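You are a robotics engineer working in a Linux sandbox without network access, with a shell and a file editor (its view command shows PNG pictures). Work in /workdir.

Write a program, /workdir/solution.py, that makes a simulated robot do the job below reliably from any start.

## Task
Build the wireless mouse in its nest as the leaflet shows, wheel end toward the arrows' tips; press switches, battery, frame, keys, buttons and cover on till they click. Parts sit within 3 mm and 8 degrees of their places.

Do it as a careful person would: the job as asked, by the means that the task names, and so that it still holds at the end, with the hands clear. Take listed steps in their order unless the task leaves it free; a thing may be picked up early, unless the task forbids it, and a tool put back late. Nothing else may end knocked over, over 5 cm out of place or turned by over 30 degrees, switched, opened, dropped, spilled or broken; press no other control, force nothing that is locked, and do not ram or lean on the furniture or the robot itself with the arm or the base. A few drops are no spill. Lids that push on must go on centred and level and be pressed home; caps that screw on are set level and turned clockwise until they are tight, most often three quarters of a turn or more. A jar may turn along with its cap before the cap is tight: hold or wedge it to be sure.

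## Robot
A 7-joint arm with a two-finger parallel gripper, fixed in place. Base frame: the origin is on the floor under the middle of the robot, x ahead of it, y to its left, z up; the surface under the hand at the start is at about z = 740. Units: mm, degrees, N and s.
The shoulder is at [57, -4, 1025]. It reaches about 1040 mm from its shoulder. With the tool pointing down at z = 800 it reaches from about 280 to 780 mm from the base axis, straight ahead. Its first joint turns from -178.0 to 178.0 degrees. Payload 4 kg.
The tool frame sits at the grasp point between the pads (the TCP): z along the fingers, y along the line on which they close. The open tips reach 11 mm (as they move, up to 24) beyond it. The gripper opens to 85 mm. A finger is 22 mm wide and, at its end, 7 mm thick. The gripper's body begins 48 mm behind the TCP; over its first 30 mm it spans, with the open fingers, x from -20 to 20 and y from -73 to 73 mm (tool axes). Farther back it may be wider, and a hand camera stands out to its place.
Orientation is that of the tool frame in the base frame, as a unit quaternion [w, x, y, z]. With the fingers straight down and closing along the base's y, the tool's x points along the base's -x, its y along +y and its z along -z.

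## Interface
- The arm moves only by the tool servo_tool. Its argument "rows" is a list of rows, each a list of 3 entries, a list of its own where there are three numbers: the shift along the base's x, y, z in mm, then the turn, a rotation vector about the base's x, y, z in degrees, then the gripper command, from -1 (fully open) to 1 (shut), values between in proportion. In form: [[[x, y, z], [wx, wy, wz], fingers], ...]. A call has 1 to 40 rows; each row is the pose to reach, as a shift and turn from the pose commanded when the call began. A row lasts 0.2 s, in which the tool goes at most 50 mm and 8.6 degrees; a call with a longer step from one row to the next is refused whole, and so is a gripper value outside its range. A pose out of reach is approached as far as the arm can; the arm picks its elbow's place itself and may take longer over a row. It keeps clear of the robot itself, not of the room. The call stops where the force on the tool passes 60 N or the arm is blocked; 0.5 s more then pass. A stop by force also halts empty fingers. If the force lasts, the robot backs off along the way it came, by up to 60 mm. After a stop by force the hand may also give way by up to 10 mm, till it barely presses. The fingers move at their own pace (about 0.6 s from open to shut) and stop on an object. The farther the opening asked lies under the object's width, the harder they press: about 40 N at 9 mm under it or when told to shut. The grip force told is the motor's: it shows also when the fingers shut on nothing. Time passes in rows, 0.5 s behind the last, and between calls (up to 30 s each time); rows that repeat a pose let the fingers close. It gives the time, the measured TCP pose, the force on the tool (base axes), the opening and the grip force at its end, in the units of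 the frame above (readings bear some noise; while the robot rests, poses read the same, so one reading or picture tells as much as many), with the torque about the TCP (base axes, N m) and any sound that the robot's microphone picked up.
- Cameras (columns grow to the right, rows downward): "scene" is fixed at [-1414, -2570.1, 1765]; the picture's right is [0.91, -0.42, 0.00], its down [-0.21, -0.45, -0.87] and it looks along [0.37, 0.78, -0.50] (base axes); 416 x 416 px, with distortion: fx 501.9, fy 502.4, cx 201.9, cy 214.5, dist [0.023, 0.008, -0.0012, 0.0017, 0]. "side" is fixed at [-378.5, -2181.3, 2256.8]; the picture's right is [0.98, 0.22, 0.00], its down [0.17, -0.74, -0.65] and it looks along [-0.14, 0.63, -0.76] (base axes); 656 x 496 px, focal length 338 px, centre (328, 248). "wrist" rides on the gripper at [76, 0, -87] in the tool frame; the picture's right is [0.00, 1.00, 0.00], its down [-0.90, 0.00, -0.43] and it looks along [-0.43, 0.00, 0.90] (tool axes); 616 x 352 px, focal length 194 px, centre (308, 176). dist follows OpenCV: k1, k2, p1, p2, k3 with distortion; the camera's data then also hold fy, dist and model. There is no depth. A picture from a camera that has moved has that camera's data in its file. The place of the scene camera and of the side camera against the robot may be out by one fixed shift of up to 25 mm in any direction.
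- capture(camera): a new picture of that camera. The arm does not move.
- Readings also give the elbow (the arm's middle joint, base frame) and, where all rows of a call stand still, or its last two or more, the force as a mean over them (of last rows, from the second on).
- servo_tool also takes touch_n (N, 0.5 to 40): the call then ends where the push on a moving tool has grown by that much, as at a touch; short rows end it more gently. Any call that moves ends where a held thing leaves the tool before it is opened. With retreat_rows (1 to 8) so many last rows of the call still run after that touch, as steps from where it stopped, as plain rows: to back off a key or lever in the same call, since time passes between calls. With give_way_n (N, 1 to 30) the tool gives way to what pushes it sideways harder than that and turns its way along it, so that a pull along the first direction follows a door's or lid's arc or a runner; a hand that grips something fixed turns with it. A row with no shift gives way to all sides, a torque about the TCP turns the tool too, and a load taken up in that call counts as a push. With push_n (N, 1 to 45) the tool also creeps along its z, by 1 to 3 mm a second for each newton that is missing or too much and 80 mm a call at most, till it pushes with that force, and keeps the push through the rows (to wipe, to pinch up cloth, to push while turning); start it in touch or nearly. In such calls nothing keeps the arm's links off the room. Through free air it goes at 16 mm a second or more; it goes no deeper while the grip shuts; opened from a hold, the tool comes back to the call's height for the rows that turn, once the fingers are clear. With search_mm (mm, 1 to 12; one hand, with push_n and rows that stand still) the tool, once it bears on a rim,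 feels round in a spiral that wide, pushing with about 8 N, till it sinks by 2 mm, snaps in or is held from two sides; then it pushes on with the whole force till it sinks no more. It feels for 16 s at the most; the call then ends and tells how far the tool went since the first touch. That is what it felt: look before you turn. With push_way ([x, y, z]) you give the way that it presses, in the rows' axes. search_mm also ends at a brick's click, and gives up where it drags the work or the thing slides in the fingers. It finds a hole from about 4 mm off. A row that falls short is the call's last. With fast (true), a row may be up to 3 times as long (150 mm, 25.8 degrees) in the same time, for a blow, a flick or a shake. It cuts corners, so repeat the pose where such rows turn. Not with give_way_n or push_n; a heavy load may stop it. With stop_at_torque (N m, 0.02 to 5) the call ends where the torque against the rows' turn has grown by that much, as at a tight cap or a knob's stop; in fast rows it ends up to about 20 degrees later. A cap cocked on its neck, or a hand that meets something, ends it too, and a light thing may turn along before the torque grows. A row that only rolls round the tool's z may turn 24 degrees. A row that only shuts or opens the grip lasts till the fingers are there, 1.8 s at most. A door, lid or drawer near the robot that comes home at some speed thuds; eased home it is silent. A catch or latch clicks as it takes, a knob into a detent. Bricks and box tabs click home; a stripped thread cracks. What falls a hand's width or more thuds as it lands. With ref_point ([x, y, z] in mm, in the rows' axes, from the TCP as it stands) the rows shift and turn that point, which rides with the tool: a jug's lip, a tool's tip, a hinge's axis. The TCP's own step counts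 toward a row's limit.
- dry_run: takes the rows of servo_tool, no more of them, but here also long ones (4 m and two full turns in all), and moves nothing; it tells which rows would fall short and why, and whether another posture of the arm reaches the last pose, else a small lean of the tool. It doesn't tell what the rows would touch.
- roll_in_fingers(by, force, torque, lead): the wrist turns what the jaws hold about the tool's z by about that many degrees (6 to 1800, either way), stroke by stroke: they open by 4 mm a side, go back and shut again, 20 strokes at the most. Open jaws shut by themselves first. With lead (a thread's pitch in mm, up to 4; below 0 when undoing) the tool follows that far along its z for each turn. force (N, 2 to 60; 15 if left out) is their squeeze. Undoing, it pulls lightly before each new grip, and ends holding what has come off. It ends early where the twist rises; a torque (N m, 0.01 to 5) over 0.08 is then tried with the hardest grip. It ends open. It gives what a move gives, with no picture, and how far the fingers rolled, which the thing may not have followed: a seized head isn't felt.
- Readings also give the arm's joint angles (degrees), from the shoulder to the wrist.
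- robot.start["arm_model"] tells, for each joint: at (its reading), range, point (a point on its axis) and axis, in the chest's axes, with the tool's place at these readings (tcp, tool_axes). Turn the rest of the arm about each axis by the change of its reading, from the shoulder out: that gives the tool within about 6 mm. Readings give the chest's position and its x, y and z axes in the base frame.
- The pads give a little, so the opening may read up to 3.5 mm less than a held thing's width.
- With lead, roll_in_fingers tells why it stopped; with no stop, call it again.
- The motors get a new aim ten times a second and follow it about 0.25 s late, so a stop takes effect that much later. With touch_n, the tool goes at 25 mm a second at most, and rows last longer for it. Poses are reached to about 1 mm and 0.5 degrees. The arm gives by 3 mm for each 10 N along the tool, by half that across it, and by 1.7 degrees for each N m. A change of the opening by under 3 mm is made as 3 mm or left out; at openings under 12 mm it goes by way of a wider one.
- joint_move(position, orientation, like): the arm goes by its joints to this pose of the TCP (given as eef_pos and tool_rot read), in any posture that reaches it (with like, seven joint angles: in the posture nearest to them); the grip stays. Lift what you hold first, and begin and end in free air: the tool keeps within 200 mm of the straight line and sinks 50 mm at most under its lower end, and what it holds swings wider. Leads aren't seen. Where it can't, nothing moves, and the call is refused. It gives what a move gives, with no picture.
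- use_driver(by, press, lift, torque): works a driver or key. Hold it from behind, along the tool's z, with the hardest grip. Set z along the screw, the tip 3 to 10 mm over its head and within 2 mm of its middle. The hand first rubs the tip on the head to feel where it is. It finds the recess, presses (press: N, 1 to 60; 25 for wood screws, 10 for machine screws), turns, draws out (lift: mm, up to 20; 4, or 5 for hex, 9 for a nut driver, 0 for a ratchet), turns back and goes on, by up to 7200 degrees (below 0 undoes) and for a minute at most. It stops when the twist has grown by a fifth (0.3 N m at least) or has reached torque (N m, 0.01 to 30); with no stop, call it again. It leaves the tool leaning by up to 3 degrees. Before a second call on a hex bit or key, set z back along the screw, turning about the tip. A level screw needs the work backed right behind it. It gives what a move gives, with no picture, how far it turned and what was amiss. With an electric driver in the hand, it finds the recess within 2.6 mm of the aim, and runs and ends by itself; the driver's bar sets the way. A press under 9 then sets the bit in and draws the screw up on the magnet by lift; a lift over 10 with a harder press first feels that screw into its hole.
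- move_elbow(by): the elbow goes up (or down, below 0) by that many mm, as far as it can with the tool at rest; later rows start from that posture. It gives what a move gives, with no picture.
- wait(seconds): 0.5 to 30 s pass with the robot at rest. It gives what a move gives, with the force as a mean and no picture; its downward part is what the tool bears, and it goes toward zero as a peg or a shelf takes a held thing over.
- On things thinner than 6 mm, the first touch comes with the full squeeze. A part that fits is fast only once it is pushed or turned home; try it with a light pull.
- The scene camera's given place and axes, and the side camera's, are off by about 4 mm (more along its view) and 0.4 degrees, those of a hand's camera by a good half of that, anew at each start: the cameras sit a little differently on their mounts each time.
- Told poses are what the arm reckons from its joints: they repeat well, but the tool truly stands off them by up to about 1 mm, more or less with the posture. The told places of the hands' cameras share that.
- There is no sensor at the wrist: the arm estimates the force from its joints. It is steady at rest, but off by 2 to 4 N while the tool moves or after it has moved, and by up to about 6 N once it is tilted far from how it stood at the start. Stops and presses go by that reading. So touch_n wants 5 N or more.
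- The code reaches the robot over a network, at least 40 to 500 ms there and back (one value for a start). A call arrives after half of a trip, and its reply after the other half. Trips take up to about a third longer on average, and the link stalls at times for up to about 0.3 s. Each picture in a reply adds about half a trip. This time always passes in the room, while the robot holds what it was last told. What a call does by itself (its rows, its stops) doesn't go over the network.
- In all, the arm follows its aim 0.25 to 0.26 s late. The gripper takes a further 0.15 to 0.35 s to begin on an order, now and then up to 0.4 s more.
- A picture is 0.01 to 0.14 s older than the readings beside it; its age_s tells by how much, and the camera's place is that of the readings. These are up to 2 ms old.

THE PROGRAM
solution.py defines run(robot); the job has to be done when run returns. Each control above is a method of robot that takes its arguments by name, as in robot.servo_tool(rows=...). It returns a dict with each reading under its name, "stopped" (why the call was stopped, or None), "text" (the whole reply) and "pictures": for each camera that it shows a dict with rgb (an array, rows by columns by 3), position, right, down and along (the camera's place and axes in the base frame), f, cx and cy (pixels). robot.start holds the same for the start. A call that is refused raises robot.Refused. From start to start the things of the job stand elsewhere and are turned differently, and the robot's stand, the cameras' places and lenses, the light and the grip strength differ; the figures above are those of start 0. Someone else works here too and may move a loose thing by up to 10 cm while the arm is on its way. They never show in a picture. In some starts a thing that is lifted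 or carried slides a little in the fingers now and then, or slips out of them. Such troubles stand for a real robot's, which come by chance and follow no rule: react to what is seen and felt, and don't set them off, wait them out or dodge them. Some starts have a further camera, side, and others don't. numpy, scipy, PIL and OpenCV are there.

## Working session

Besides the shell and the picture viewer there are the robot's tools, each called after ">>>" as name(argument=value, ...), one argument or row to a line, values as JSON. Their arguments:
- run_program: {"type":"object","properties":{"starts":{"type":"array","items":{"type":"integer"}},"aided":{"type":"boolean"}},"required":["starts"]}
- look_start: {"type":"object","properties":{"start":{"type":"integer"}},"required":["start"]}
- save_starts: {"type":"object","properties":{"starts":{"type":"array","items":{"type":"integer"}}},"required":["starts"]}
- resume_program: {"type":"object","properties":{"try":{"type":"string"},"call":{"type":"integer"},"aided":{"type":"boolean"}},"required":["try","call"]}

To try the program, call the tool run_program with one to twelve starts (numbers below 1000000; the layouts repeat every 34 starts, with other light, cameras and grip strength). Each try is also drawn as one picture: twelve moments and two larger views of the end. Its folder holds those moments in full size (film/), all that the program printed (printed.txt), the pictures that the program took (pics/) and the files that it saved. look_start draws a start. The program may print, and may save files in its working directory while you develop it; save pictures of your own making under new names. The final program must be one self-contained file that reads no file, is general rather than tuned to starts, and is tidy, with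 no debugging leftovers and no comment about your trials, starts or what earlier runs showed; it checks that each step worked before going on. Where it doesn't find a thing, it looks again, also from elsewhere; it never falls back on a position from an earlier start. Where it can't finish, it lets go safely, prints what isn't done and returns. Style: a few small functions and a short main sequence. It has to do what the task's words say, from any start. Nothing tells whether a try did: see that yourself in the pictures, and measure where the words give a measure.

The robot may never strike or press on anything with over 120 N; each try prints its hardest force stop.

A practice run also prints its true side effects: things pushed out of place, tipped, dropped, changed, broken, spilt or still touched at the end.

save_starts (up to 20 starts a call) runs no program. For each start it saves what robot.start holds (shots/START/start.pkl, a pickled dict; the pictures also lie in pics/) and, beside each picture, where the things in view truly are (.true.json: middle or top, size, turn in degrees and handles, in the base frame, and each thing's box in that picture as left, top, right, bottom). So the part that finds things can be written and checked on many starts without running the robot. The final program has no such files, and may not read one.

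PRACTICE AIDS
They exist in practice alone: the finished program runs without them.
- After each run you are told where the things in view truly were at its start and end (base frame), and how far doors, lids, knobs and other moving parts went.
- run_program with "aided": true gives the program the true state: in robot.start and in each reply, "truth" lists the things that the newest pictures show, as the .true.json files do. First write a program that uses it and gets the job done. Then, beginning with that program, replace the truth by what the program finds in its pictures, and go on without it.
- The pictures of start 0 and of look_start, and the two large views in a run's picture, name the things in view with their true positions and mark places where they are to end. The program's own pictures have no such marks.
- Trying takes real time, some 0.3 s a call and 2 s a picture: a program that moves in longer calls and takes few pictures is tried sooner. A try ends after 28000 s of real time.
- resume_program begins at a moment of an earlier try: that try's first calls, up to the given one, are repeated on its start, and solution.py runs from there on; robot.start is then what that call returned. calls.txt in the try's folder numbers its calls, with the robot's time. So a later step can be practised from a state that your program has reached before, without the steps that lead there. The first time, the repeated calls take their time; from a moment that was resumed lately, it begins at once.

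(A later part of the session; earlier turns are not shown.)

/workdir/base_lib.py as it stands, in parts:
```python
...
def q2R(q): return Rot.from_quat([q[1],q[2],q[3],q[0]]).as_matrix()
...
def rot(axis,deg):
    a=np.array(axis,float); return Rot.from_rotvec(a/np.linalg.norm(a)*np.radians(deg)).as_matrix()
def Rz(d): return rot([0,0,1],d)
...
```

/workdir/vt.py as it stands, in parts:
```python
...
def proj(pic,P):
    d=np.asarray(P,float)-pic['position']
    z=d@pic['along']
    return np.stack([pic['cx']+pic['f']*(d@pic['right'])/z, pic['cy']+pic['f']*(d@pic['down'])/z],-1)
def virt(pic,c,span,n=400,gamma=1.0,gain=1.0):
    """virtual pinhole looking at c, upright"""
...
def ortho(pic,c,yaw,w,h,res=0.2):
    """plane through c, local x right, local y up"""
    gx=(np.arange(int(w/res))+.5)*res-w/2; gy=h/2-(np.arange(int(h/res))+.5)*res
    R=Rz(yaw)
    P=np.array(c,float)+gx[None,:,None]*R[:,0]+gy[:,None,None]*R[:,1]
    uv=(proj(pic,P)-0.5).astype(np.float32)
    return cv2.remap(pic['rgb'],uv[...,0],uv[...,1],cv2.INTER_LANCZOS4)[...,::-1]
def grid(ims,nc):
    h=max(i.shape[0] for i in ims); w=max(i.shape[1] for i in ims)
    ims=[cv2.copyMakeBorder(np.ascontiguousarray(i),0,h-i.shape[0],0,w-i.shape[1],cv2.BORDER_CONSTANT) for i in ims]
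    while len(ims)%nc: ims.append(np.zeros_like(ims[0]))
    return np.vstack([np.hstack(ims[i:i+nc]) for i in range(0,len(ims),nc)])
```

View /workdir/v/a.png

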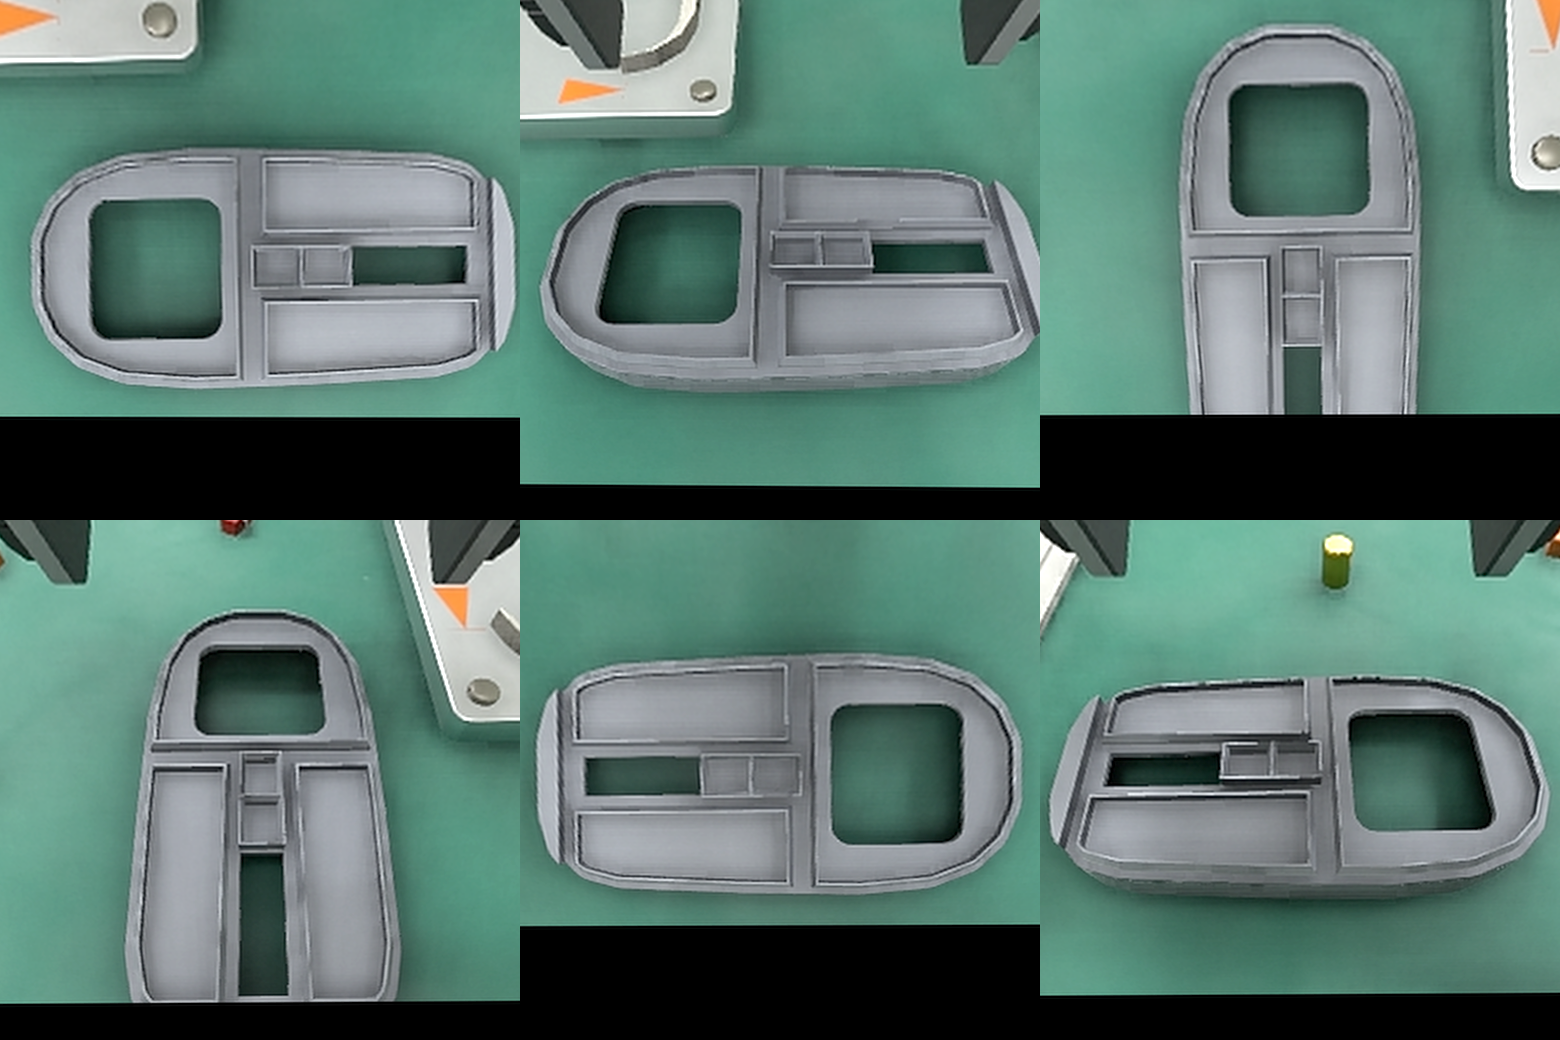

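View /workdir/v/b.png

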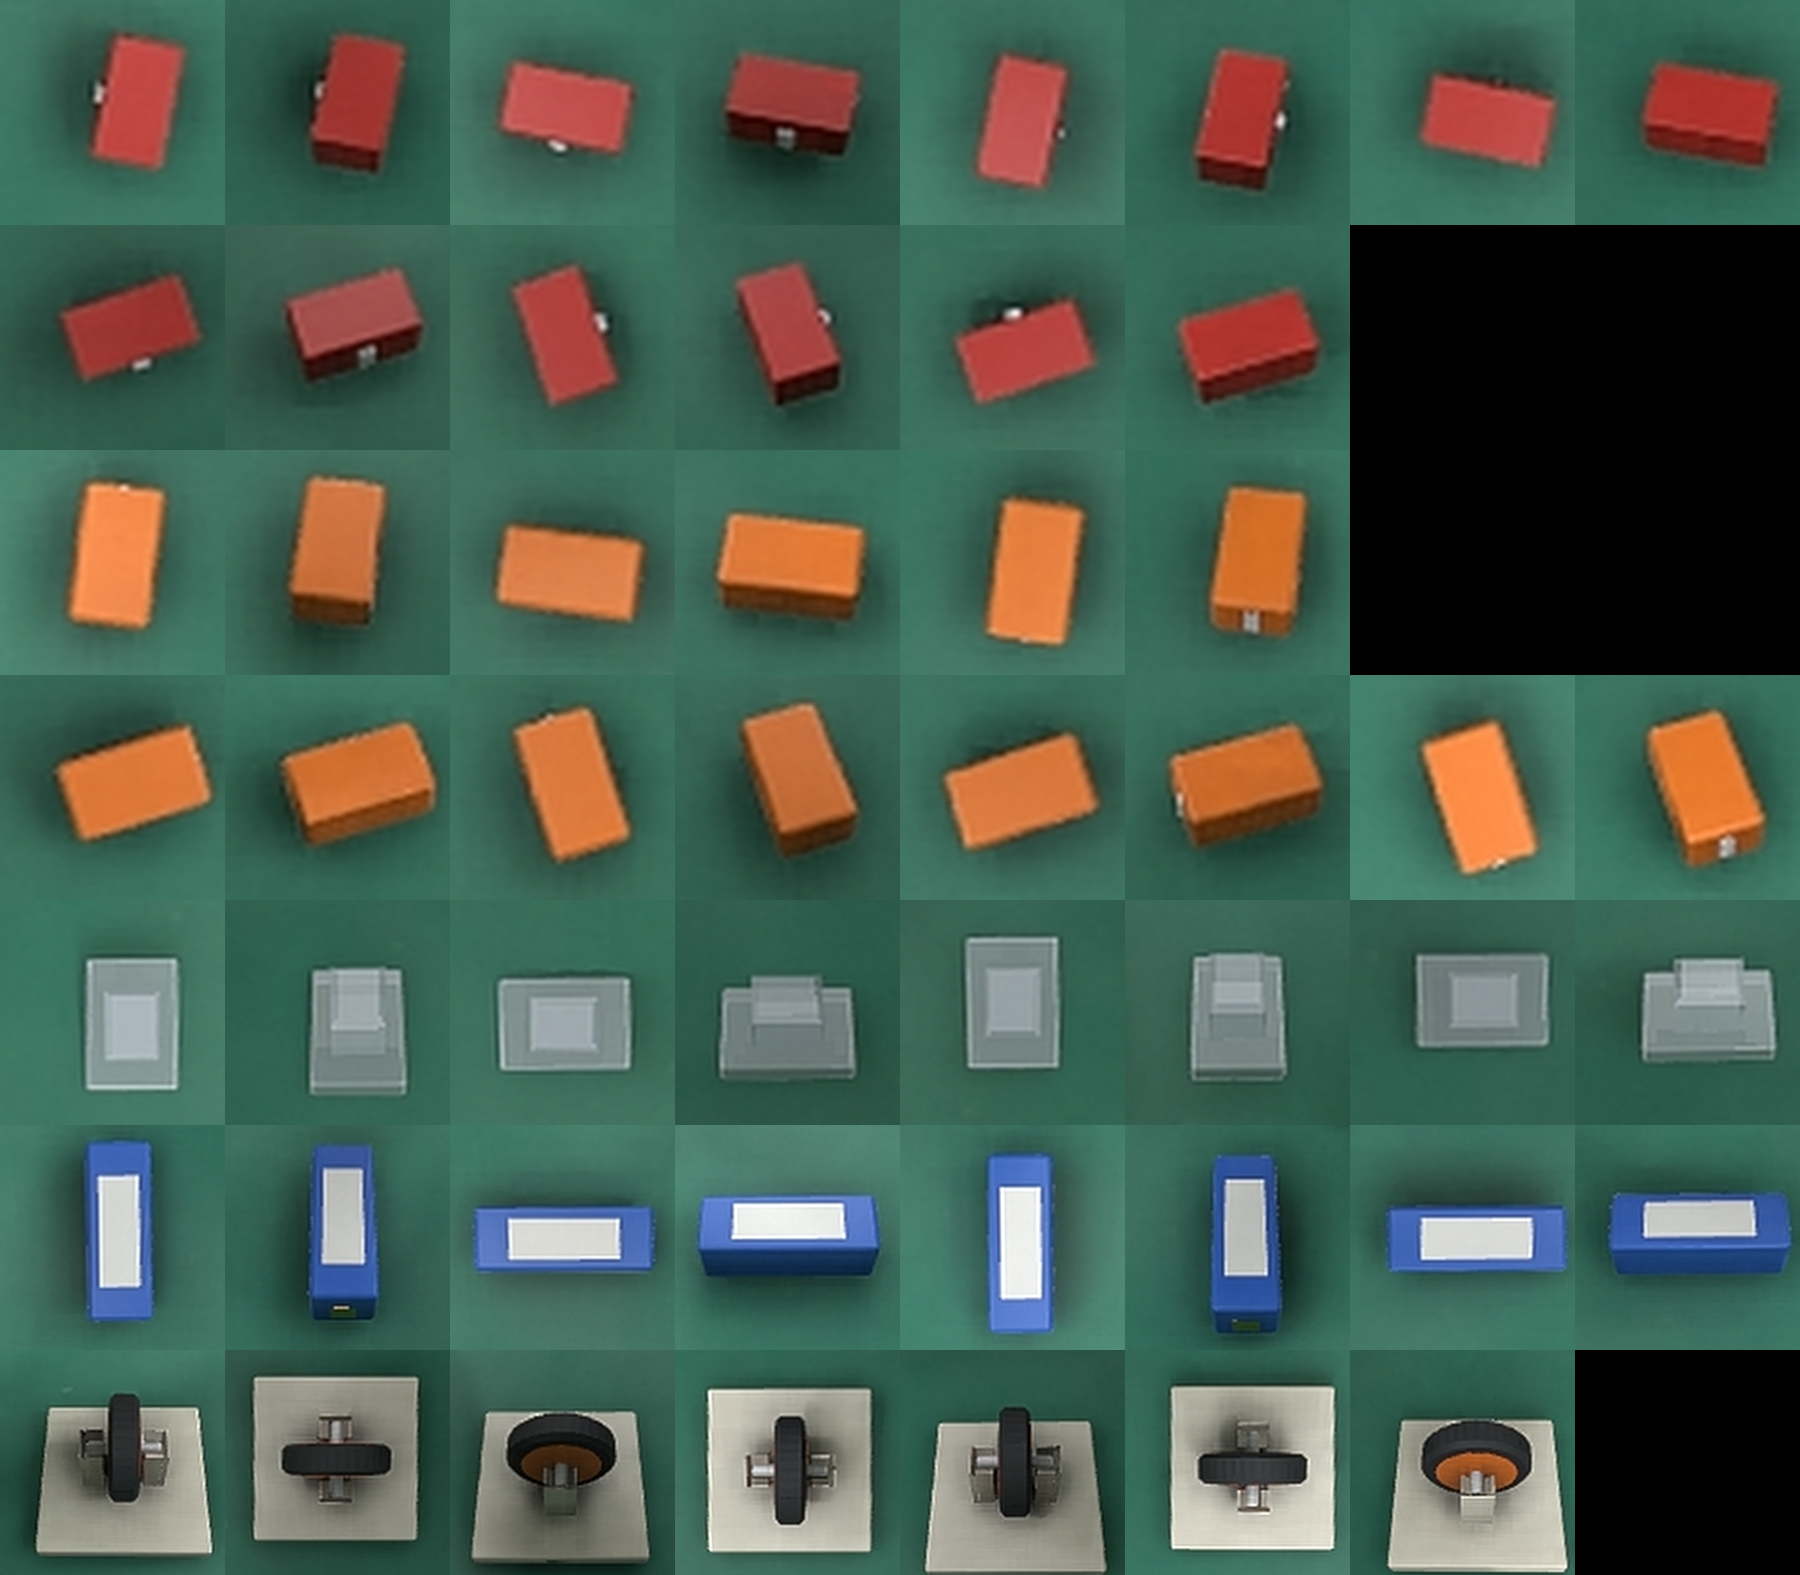

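View /workdir/v/c.png

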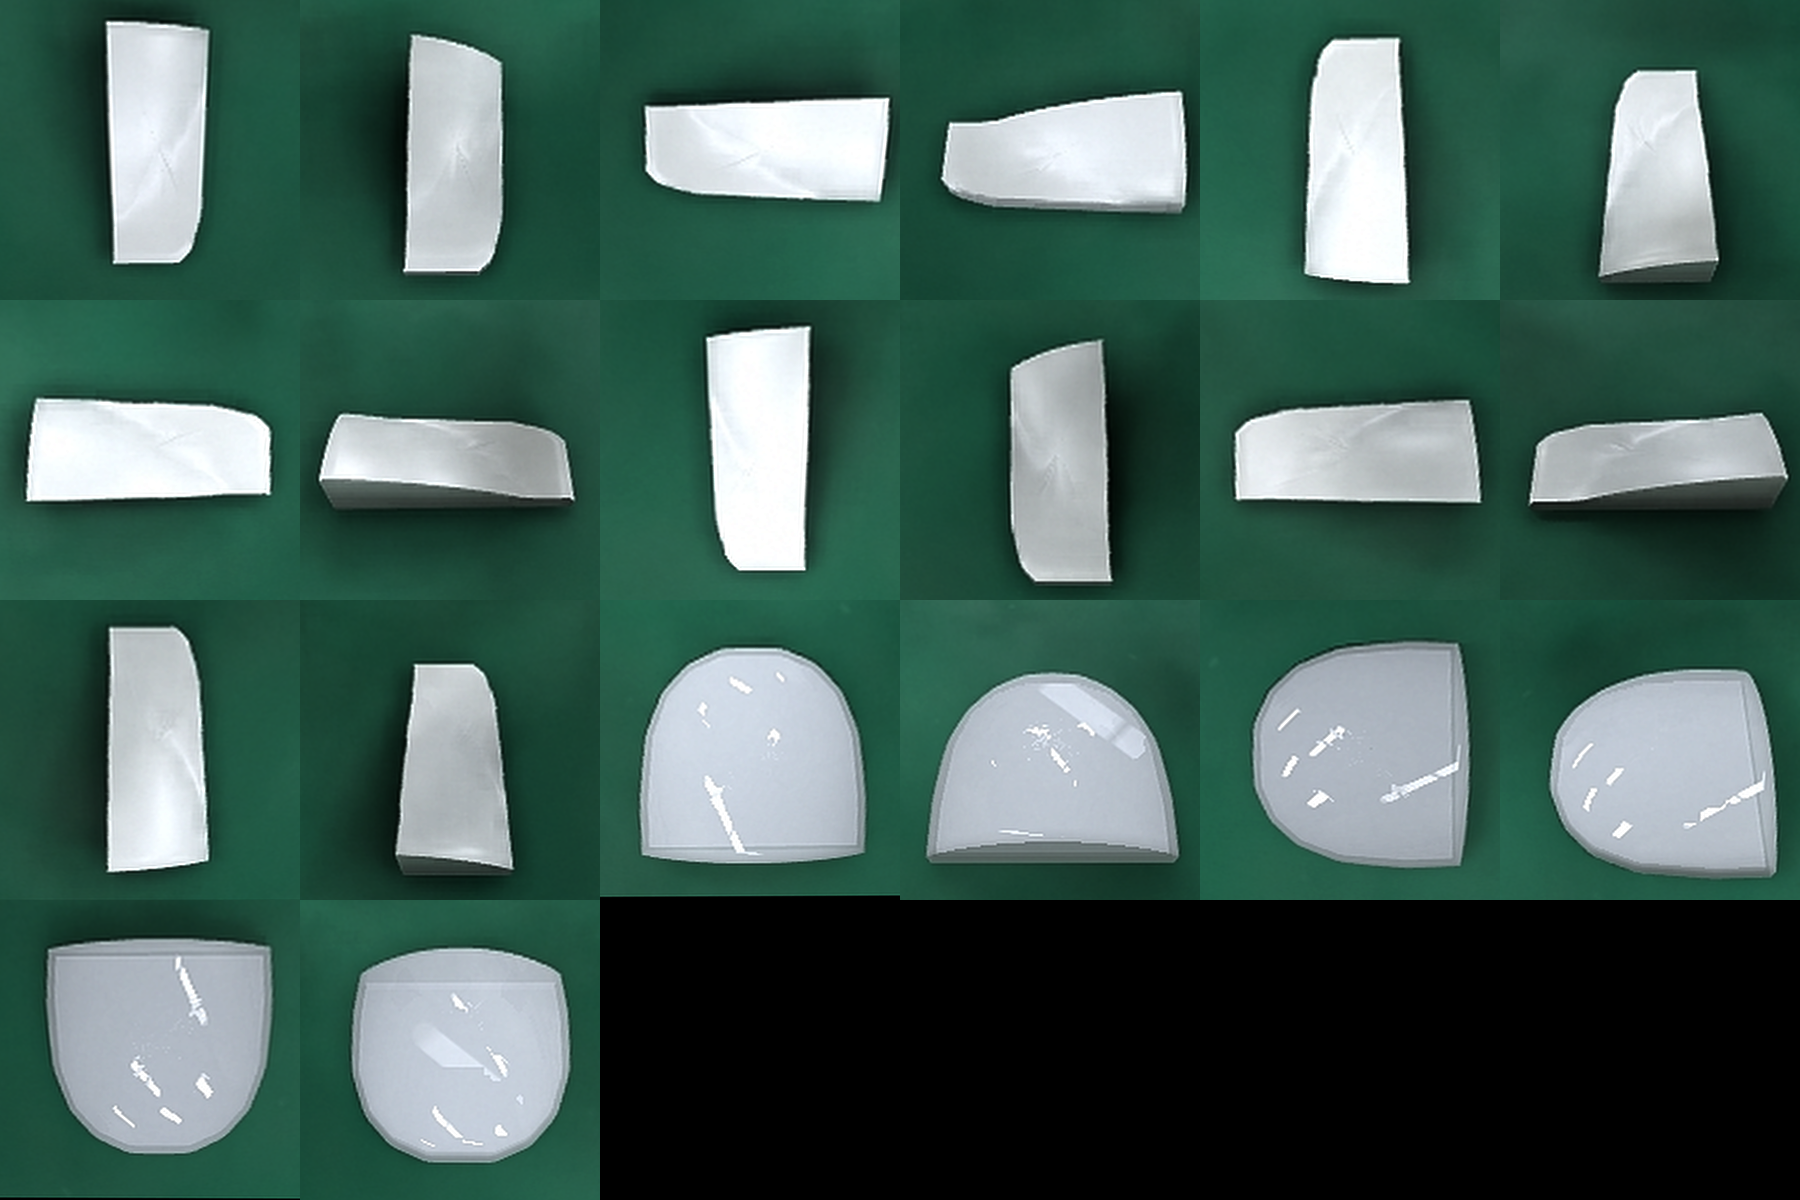

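```bash
cd /workdir; python3 - <<'E'
from vt import *
L=pickle.load(open('runs/006_start5/log.pkl','rb'))
N=[p for p in L if p['name']=='nest']
cv2.imwrite('v/a.png',grid([p['rgb'][...,::-1] for p in N],3))
for p in L[:3]+N:
    R=p['R']
    print(p['p'],(R.T@(p['position']-p['p'])).round(2),(R.T@p['along']).round(4),(R.T@p['right']).round(4),p['age_s'])
ims=[cv2.imread(f'shots/{s}/pics/000_wrist.png') for s in range(36)]
m=np.stack([(i.max(2)<60).astype(np.float32) for i in ims]).mean(0)
cv2.imwrite('v/b.png',cv2.resize(m[170:]*255,None,fx=2.5,fy=2.5,interpolation=cv2.INTER_NEAREST))
E
```

```text
[ 237.9 -272.3  785.8] [ 75.9    1.19 -86.94] [-0.4309 -0.0013  0.9024] [-1.9e-03  1.0e+00  5.0e-04] 0.082
[ 259.5 -251.5  785.8] [ 75.75   1.58 -87.43] [-0.432  -0.0014  0.9018] [-2.1e-03  1.0e+00  5.0e-04] 0.099
[ 243.7 -165.1  786. ] [ 76.96   0.18 -87.29] [-4.299e-01 -1.000e-04  9.028e-01] [-6.0000e-04  1.0001e+00 -2.0000e-04] 0.079
[560.  102.2 786.1] [ 77.1   -1.04 -87.2 ] [-4.307e-01  7.000e-04  9.025e-01] [-0.e+00  1.e+00 -8.e-04] 0.093
[560.1  70.8 785.7] [ 76.49  -0.89 -87.7 ] [-4.291e-01 -1.000e-04  9.033e-01] [-0.0026  1.     -0.0011] 0.086
[483.9  25.1 786.8] [ 76.8    1.21 -87.2 ] [-4.311e-01 -9.000e-04  9.023e-01] [-2.4e-03  1.0e+00 -2.0e-04] 0.076
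[514.4  24.2 785.3] [ 76.47   0.9  -87.6 ] [-0.4323 -0.001   0.9018] [-1.0000e-03  1.0001e+00  7.0000e-04] 0.083
[559.8 -50.7 786. ] [ 74.73   0.97 -87.4 ] [-0.4307 -0.0018  0.9025] [-2.2e-03  1.0e+00  9.0e-04] 0.076
[560.1 -21.4 785.5] [ 74.72   0.89 -86.98] [-4.309e-01 -4.000e-04  9.025e-01] [-9.e-04  1.e+00  1.e-04] 0.083[ WARN:0@1.304] global loadsave.cpp:1063 imwrite_ Unsupported depth image for selected encoder is fallbacked to CV_8U.
```

View /workdir/v/a.png

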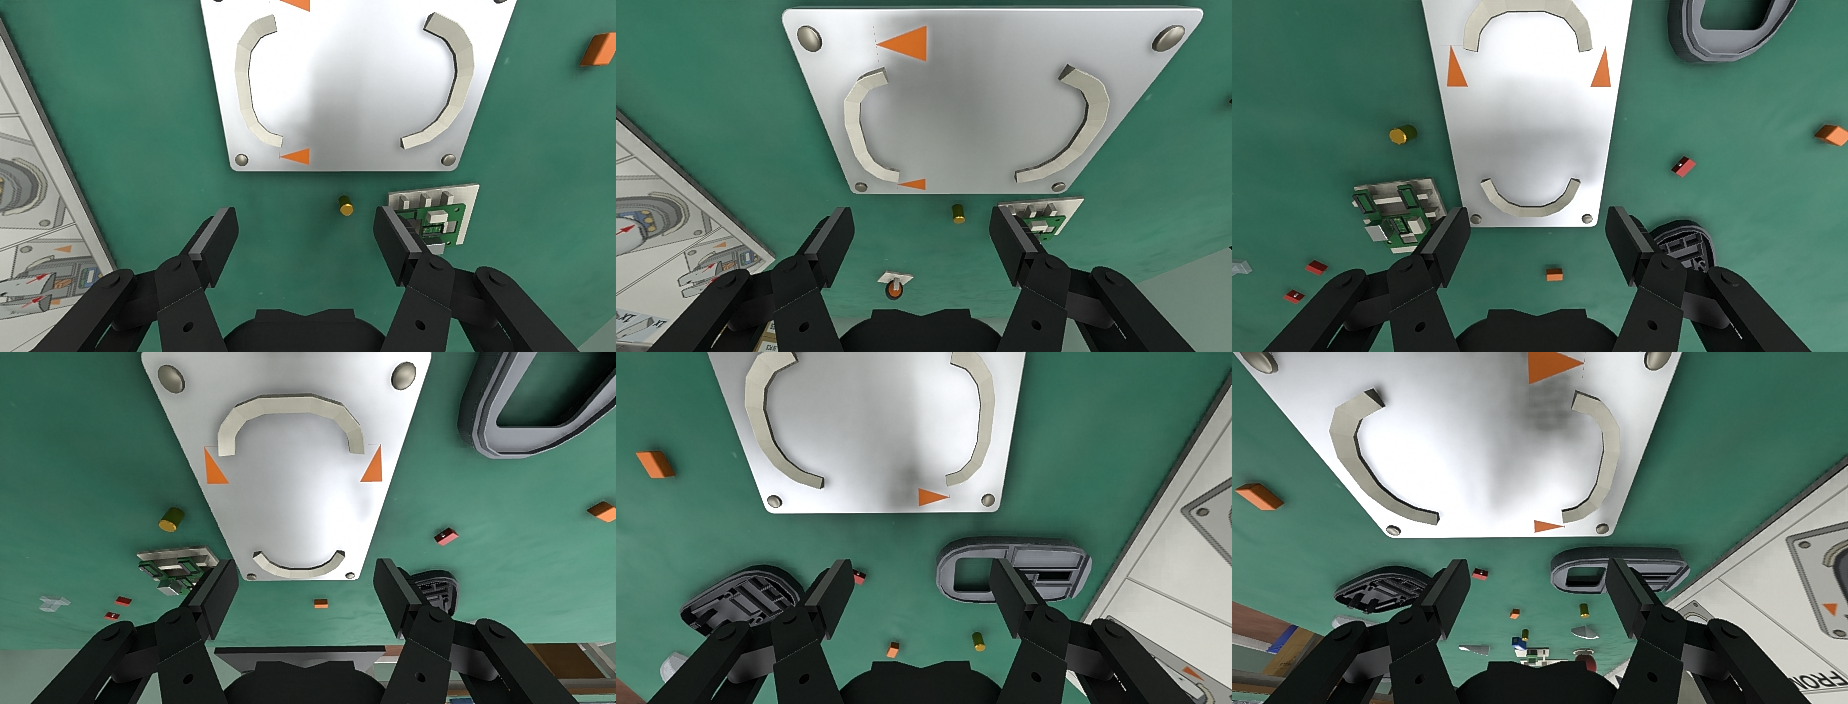

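```bash
cd /workdir; python3 - <<'E'
from vt import *
np.set_printoptions(suppress=True,precision=3,linewidth=150)
L=pickle.load(open('runs/006_start5/log.pkl','rb'))
A=[];b=[]
for p in L:
    A.append(np.hstack([p['R'],np.eye(3)])); b.append(p['position']-p['p'])
A=np.vstack(A); b=np.concatenate(b)
x=np.linalg.lstsq(A,b,rcond=None)[0]; print(x,(b-A@x).reshape(-1,3).std(0))
res=(b-A@x).reshape(-1,3)
for p,r in list(zip(L,res))[::6]: print(p['name'],p['p'],r)
for s in range(0,36,2):
    d=pickle.load(open(f'shots/{s}/start.pkl','rb')); w=d['pictures']['wrist']; R=q2R(d['tool_rot'])
    print(s,R.T@(w['position']-d['eef_pos']),R.T@w['along'],R.T@w['right'])
E
```

```text
[ 75.704   0.01  -86.957   0.937  -1.037   0.288] [0.186 0.2   0.183]
palm [ 237.9 -272.3  785.8] [-0.009  0.287 -0.304]
left [ 509.5 -360.5  786.7] [-0.101  0.246  0.004]
left [ 421.8 -423.4  786.1] [ 0.163 -0.077 -0.148]
battery [ 501.4 -231.2  786.3] [-0.335  0.224  0.267]
right [ 571.  -306.8  786.7] [ 0.087  0.056 -0.132]
key [ 453.6 -157.7  785.7] [-0.302 -0.152 -0.031]
weight [ 537.5 -174.9  786. ] [0.187 0.186 0.069]
bottom [ 434.1 -179.8  785.9] [-0.001  0.    -0.081]
bottom [466.6 -78.2 785.9] [-0.253 -0.103  0.073]
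frame [ 627.3 -149.5  785.4] [-0.078 -0.054 -0.143]
switch [433.5 -55.6 786. ] [ 0.073 -0.036 -0.445]
nest [483.9  25.1 786.8] [ 0.162 -0.156 -0.044]
key2 [372.2 -64.4 786.5] [0.048 0.133 0.119]
board [457.7 207.  785.7] [0.151 0.093 0.068]
board [542.3 138.9 785.5] [-0.277 -0.096 -0.072]
switch2 [367.5 298.9 785.7] [-0.084  0.13   0.107]
lens [391.1 232.3 785.4] [-0.219 -0.061 -0.126]
wheel [583.9 252.  796.7] [-0.291  0.335 -0.077]
0 [ 76.7     1.374 -86.997] [-0.431  0.     0.902] [-0.001  1.    -0.001]
2 [ 74.727   0.45  -87.35 ] [-0.429 -0.001  0.903] [0.001 1.    0.001]
4 [ 76.727   0.035 -87.254] [-0.431 -0.     0.903] [-0.001  1.    -0.   ]
6 [ 75.372  -1.251 -87.049] [-0.431  0.001  0.902] [ 0.001  1.    -0.001]
8 [ 74.998   1.15  -87.2  ] [-0.43   0.     0.903] [0. 1. 0.]
10 [ 77.    0.8 -87.1] [-0.431  0.     0.902] [-0.001  1.    -0.001]
12 [ 75.5     1.374 -86.997] [-0.432 -0.001  0.902] [0.001 1.    0.001]
14 [ 76.4  -1.1 -87.2] [-0.429 -0.001  0.903] [-0.002  1.     0.   ]
16 [ 74.325  -0.725 -87.35 ] [-0.429 -0.     0.903] [-0.  1.  0.]
18 [ 75.2  -1.2 -87.1] [-0.432 -0.002  0.902] [-0.002  1.     0.001]
20 [ 76.3   1.2 -87.3] [-0.43  -0.001  0.903] [-0.001  1.     0.   ]
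22 [ 75.8   1.2 -87.2] [-0.431 -0.001  0.902] [-0.001  1.     0.   ]
24 [ 74.7   0.1 -87.5] [-0.431  0.001  0.903] [ 0.001  1.    -0.001]
26 [ 75.9   0.9 -87. ] [-0.431 -0.001  0.902] [-0.001  1.     0.   ]
28 [ 76.502  -0.847 -87.4  ] [-0.431 -0.001  0.902] [-0.  1.  0.]
30 [ 76.425   1.    -87.553] [-0.43   0.001  0.903] [ 0.     1.    -0.001]
32 [ 77.2  -0.5 -87. ] [-0.431 -0.002  0.902] [-0.003  1.     0.001]
34 [ 77.   -0.1 -87.2] [-0.43  -0.001  0.903] [-0.001  1.     0.   ]
```

View /workdir/v/b.png

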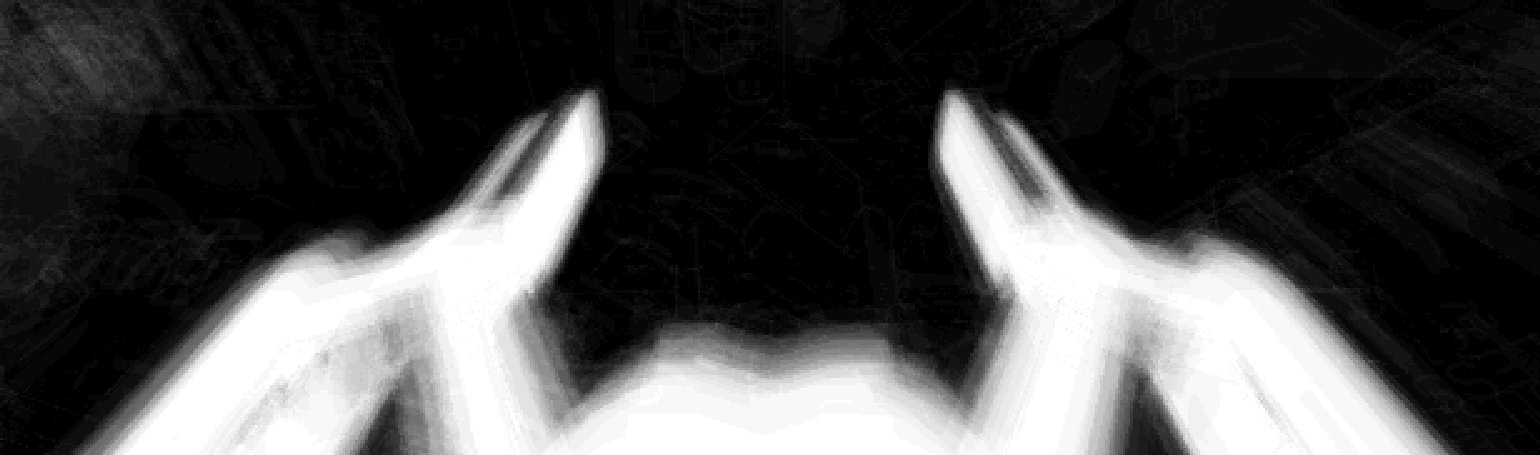

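```bash
cd /workdir
python3 - <<'E'
from vt import *
np.set_printoptions(suppress=True,precision=3,linewidth=150)
L=pickle.load(open('runs/006_start5/log.pkl','rb'))
# rough hand-eye from blob centroids of flat marks (battery label, board chip, arrows, weight top)
from scipy.optimize import least_squares
obs=[]
def blob(p,c,fn,rad):
    uv=proj(p,c); m=fn(p['rgb'].astype(float)).astype(np.uint8)
    n,lab,st,cen=cv2.connectedComponentsWithStats(m)
    best=None
    for i in range(1,n):
        d=np.linalg.norm(cen[i]-uv)
        if st[i,4]>40 and d<rad and st[i,1]>0 and (best is None or d<best[0]): best=(d,i)
    if best is None: return None
    ys,xs=np.nonzero(lab==best[1]); return np.stack([xs+.5,ys+.5],1)
orange=lambda i:(i[...,0]-i[...,2]>75)
white=lambda i:(i.min(2)>150)
T=[]
for p in L:
    if p['name']=='battery':
        b=blob(p,(524,-303,753),white,15)
        if b is not None: obs.append((0,p,b))
    if p['name']=='nest':
        for k,c in ((1,(592,65,750)),(2,(592,-15,750))):
            b=blob(p,c,orange,35)
            if b is not None: obs.append((k,p,b))
print(len(obs))
def cam(p,x):
    A=np.stack([p['right'],p['down'],p['along']],1)
    return p['position']+A@x[:3], A@Rot.from_rotvec(x[3:6]/100).as_matrix()
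def res(x):
    r=[]
    for k,p,b in obs:
        c=x[6+3*k:9+3*k]; o,A=cam(p,x)
        d=np.c_[(b-[308,176])/194.2,np.ones(len(b))]; D=d@A.T
        t=(c[2]-o[2])/D[:,2]; P=o+D*t[:,None]; w=np.abs(t)**3
        r+=list((P[:,:2]*w[:,None]).sum(0)/w.sum()-c[:2])
    return np.r_[r,x[:6]*0.02]
s=least_squares(res,np.r_[np.zeros(6),524,-303,753,592,65,750,592,-15,750])
print(s.x,s.fun)
E
```

```text
8
[  -0.384    4.426    1.73     3.83     1.622    0.422  524.571 -304.148  754.764  592.      65.     750.     592.     -15.     750.   ] [-0.023 -0.058  0.059 -0.098 -0.017 -0.052  0.106  0.129 -0.066  0.138  0.059 -0.091 -0.213 -0.102  0.097  0.135 -0.008  0.089  0.035  0.077  0.032
  0.008]
```

```bash
cd /workdir; cat >> vt.py <<'E'
def ruled(im,w,h,step=10):
    im=np.ascontiguousarray(im).copy(); H,W=im.shape[:2]; s=W/w
    for x in np.arange(-(w//2//step)*step,w/2,step):
        u=int(round(W/2+x*s))
        for y in np.arange(-(h//2//step)*step,h/2,step):
            v=int(round(H/2-y*s)); cv2.drawMarker(im,(u,v),(0,0,255),cv2.MARKER_CROSS,5,1)
        cv2.putText(im,'%d'%x,(u-8,12),0,0.4,(0,255,255),1)
    for y in np.arange(-(h//2//step)*step,h/2,step):
        cv2.putText(im,'%d'%y,(0,int(H/2-y*s)+4),0,0.4,(0,255,255),1)
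    return im
E
python3 - <<'E'
from vt import *
L=pickle.load(open('runs/006_start5/log.pkl','rb'))
N=[p for p in L if p['name']=='nest']
cv2.imwrite('v/a.png',grid([ruled(ortho(N[i],(548,25,750),-90,120,170,0.25),120,170) for i in (0,2,4,1)],4))
E
```

```text
(no output)
```

View /workdir/v/a.png

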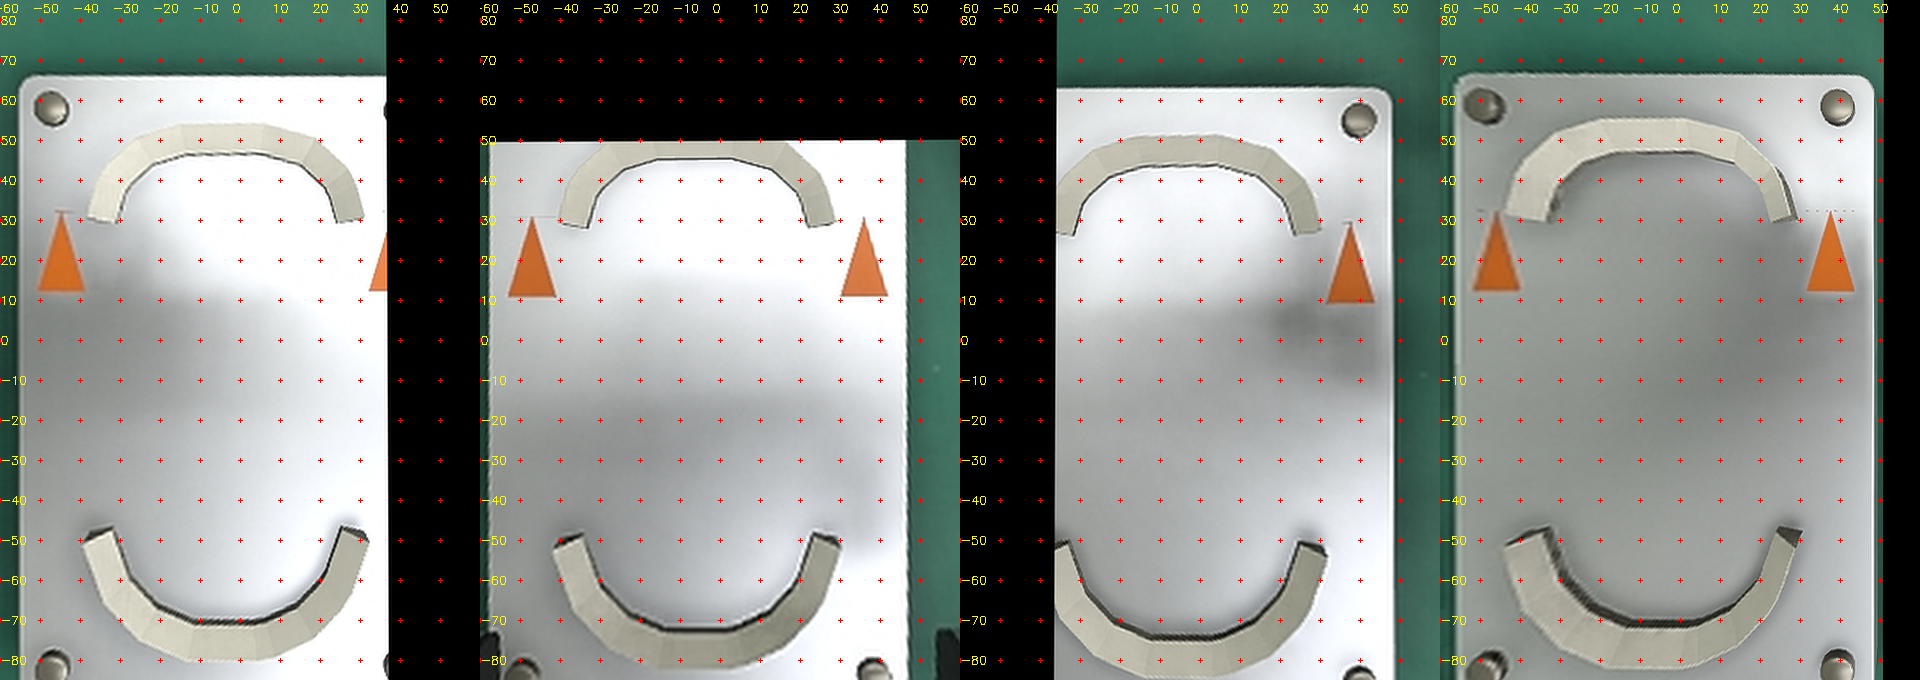

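```bash
cd /workdir; cat > off.py <<'E'
"""offline parametric edge fitter"""
from vt import *
from scipy.spatial import ConvexHull
from scipy.ndimage import map_coordinates
np.set_printoptions(suppress=True,precision=2,linewidth=170)
def prism(xy,z0,z1):
    xy=np.asarray(xy,float); return np.r_[np.c_[xy,np.full(len(xy),z0)],np.c_[xy,np.full(len(xy),z1)]]
def rect(x,y,w,l): return np.array([[-1,-1],[1,-1],[1,1],[-1,1]])*[w/2,l/2]+[x,y]
def disc(x,y,r,n=16):
    a=np.arange(n)*2*np.pi/n; return np.c_[x+r*np.cos(a),y+r*np.sin(a)]
def box(x,y,w,l,z0,z1): return ('s',prism(rect(x,y,w,l),z0,z1))
def mark(xy,z): xy=np.asarray(xy,float); return ('m',np.c_[xy,np.full(len(xy),z)])
def line(P): return ('l',np.asarray(P,float))
def mirror(h): h=np.asarray(h,float); m=h[::-1].copy(); m[:,0]*=-1; return np.r_[h,m]
def topo(items):
    E=[];S=[];o=0
    for k,(kind,V) in enumerate(items):
        if kind in 'ml':
            for i in range(len(V)-(kind=='l')): E.append((o+i,o+(i+1)%len(V),k,None,None))
        else:
            h=ConvexHull(V); S.append((k,h.equations))
            if kind!='o':
              for f,(s,nb) in enumerate(zip(h.simplices,h.neighbors)):
                for j in range(3):
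                    g=nb[j]
                    if g>f and h.equations[f,:3]@h.equations[g,:3]<0.99999:
                        a,b=[s[m] for m in range(3) if m!=j]; E.append((o+a,o+b,k if kind=='s' else -k-1000,h.equations[f,:3],h.equations[g,:3]))
        o+=len(V)
    return E,S
def samples(items,eye,step=1.5,tp=None):
    E,S=tp or topo(items); V=np.vstack([v for _,v in items]); out=[]
    for a,b,k,n1,n2 in E:
        if n1 is not None:
            d=eye-V[a]; f1,f2=n1@d>0,n2@d>0
            if not(f1 or f2): continue
            if f1 and f2 and (n1@n2>0.8 or k<=-1000): continue
        ln=np.linalg.norm(V[a]-V[b]); n=max(1,int(ln/step))
        for t in (np.arange(n)+.5)/n: out.append((a,b,t,k if k>-1000 else -k-1000))
    out=np.array(out); I=out[:,:2].astype(int); t=out[:,2:3]; P=V[I[:,0]]*(1-t)+V[I[:,1]]*t
    vis=np.ones(len(P),bool); D=eye-P; D/=np.linalg.norm(D,axis=1)[:,None]
    for k,eq in S:
        s=P@eq[:,:3].T+eq[:,3]+0.02; r=D@eq[:,:3].T
        with np.errstate(all='ignore'): u=-s/r
        lo=np.where(r<0,u,-1e9).max(1); hi=np.where(r>0,u,1e9).min(1)
        vis&=~((hi>np.maximum(lo,0))&(out[:,3]!=k))
    return I[vis],t[vis]
def camera(p,x):
    A=np.stack([p['right'],p['down'],p['along']],1)
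    return p['position']+A@x[:3], A@Rot.from_rotvec(np.radians(x[3:6])).as_matrix()
def pr(o,A,P,f=194.2):
    d=(P-o)@A; return d[:,:2]/d[:,2:]*f+[308,176]
def find_edges(img,uv,n,rng):
    T=np.arange(-rng-1,rng+1.01,0.25); tg=np.c_[-n[:,1],n[:,0]]
    prof=0
    for s in(-.6,0,.6):
        q=(uv[:,None]+T[None,:,None]*n[:,None]+s*tg[:,None]-.5).astype(np.float32)
        prof=prof+cv2.remap(img,q[...,0],q[...,1],cv2.INTER_CUBIC)/3
    g=np.linalg.norm(prof[:,4:]-prof[:,:-4],axis=2); T=T[2:-2]
    pk=(g[:,1:-1]>=g[:,:-2])&(g[:,1:-1]>g[:,2:])
    sc=np.where(pk,np.sqrt(g[:,1:-1])*np.exp(-.5*(T[1:-1]/(0.6*rng))**2),0); j=sc.argmax(1)+1; i=np.arange(len(j))
    a,b,c=g[i,j-1],g[i,j],g[i,j+1]
    off=T[j]+.125*(a-c)/np.minimum(a-2*b+c,-1e-6)
    w=np.clip((b-4)/25,0,1)*(sc.max(1)>0)
    return np.where(w>0,off,0),w
def place(V,q): 
    R=Rz(q[3]) if len(q)==4 else Rz(q[3])@rot([0,1,0],q[4])@rot([1,0,0],q[5])
    return V@R.T+q[:3],R
def fit(groups,P,free,ranges=(4,3,2,1.5,1.2,1.2),prior=None,verbose=True,hide=True):
    """groups: (model(P)->items, pose(P)->q, pics); P: dict of floats/arrays"""
    keys=[]
    for k in free:
        if isinstance(k,tuple): keys.append(k)
        else:
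            P[k]=np.array(P[k],float); keys+=[(k,i) for i in np.ndindex(P[k].shape)]
    for k,_ in keys: P[k]=np.array(P[k],float)
    x0=np.array([P[k][i] for k,i in keys])
    for rng in ranges:
        obs=[]
        for gi,(model,pose,pics) in enumerate(groups):
            items=model(P); tp=topo(items); V=np.vstack([v for _,v in items]); q=np.array(pose(P),float); W,R=place(V,q)
            for p in pics:
                o,A=camera(p,P['cam']); I,t=samples(items,R.T@(o-q[:3]),tp=tp)
                U=pr(o,A,W); uv=pr(o,A,W[I[:,0]]*(1-t)+W[I[:,1]]*t); d=U[I[:,1]]-U[I[:,0]]; ln=np.linalg.norm(d,axis=1); n=np.c_[-d[:,1],d[:,0]]/np.maximum(ln,1e-6)[:,None]
                ok=(ln>1.5)&(uv>4).all(1)&(uv<[612,348]).all(1)
                if hide: ok&=(uv[:,1]<198)|((abs(uv[:,0]-308)<62)&(uv[:,1]<295))
                if ok.sum()==0: continue
                I,t,uv,n=I[ok],t[ok],uv[ok],n[ok]
                off,w=find_edges(p['rgb'].astype(np.float32),uv,n,rng)
                obs.append((gi,p,I,t,uv+off[:,None]*n,n,w))
        def res():
            Ws=[place(np.vstack([v for _,v in m(P)]),np.array(po(P),float))[0] for m,po,_ in groups]
            return np.concatenate([((pr(*camera(p,P['cam']),Ws[g][I[:,0]]*(1-t)+Ws[g][I[:,1]]*t,P.get('f',194.2))-m)*n).sum(1) for g,p,I,t,m,n,w in obs])
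        w0=np.concatenate([o[-1] for o in obs]); r=res(); J=[]
        for k,i in keys:
            P[k][i]+=.01; J.append((res()-r)/.01); P[k][i]-=.01
        J=np.array(J).T; dx=np.zeros(len(keys)); x=np.array([P[k][i] for k,i in keys]); lam=np.array([(prior or {}).get(k,0.3) for k,_ in keys])
        for _ in range(8):
            e=r+J@dx; w=w0/(1+(e/(rng*.3))**2)
            H=J.T@(J*w[:,None])+np.diag(lam); dx=-np.linalg.solve(H,J.T@(w*r)+lam*(x-x0))
        for (k,i),d in zip(keys,dx): P[k][i]+=d
    e=r+J@dx
    if verbose:
        print('n',len(e),'mad %.2f'%np.median(abs(e[w0>.3])))
        for k in dict.fromkeys(k for k,_ in keys): print('  ',k,np.array2string(P[k],separator=',').replace('\n',''))
    k=0; per=[]
    for o in obs:
        m=len(o[-1]); per.append((o[1],e[k:k+m],o[-2],w[k:k+m])); k+=m
    return per
def fixed(p,cam):
    o,A=camera(p,cam); q=dict(p); q.update(position=o,right=A[:,0],down=A[:,1],along=A[:,2]); return q
def overlay(p,cam,items,q,span,n=450,gamma=1,gain=1,c=None):
    q=np.array(q,float); p=fixed(p,cam); V=np.vstack([v for _,v in items]); W,R=place(V,q)
    c=(W.min(0)+W.max(0))/2 if c is None else np.array(c,float); im=np.ascontiguousarray(virt(p,c,span,n,gamma,gain))
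    I,t=samples(items,R.T@(p['position']-q[:3]),1.0); X=W[I[:,0]]*(1-t)+W[I[:,1]]*t-p['position']
    a=c-p['position']; D=np.linalg.norm(a); a/=D; r=-p['right']; r=r-a*(r@a); r/=np.linalg.norm(r); d=np.cross(a,r)
    for u,v in np.c_[X@r,X@d]/(X@a)[:,None]*D*n/span+n/2:
        if 0<=u<n-1 and 0<=v<n-1: im[int(v),int(u)]=(255,0,255); im[int(v),int(u)+1]=(255,0,255)
    return im
E
cat > m1.py <<'E'
from off import *
L=pickle.load(open('runs/006_start5/log.pkl','rb'))
S=lambda n:[p for p in L if p['name']==n]
def nest(P):
    w,l=P['plate']; ax,a0,a1,aw=P['arrow']; sx,sy=P['screw']
    it=[line([[s*w/2,-l/2+5,0],[s*w/2,l/2-5,0]]) for s in(-1,1)]+[line([[-w/2+5,s*l/2,0],[w/2-5,s*l/2,0]]) for s in(-1,1)]
    it+=[mark([[s*ax-aw,a0],[s*ax+aw,a0],[s*ax,a1]],0) for s in(-1,1)]
    return it
def bat(P): return [('h',box(0,0,*P['bat'][:2],0,P['bat'][2])[1]),mark(rect(0,0,*P['label']),P['bat'][2])]
def key(P): return [box(0,0,*P['key'][:2],0,P['key'][2])]
P=dict(cam=np.zeros(6),plate=[103,155],arrow=[42,22,42,6],screw=[44,70],nq=[536,29.5,750,-90],bq=[524.5,-304,740,108],bat=[36,13,13],label=[22,8.5])
G=[(nest,lambda P:P['nq'],S('nest')),(bat,lambda P:P['bq'],S('battery'))]
fit(G,P,['cam','nq','bq'],ranges=(10,8,6,5,4,3))
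fit(G,P,['cam','nq','bq','plate','arrow','bat','label'])
cv2.imwrite('v/a.png',grid([overlay(p,P['cam'],nest(P),P['nq'],180,400) for p in S('nest')[:4]]+[overlay(p,P['cam'],bat(P),P['bq'],50,400) for p in S('battery')[:4]],4))
pickle.dump(P,open('P5.pkl','wb'))
E
python3 m1.py
```

```text
n 2601 mad 0.24
   cam [0.78,0.7 ,0.95,0.33,0.21,0.41]
   nq [534.63, 28.7 ,750.74,-90.17]
   bq [ 524.62,-304.13, 740.51, 107.98]
n 2570 mad 0.17
   cam [0.92,0.47,1.25,0.3 ,0.12,0.49]
   nq [534.72, 28.76,750.63,-90.3 ]
   bq [ 524.52,-304.12, 741.18, 107.98]
   plate [102.89,154.72]
   arrow [40.95,23.9 ,43.71, 5.93]
   bat [35.08,12.43,12.36]
   label [22.07, 8.16]
```

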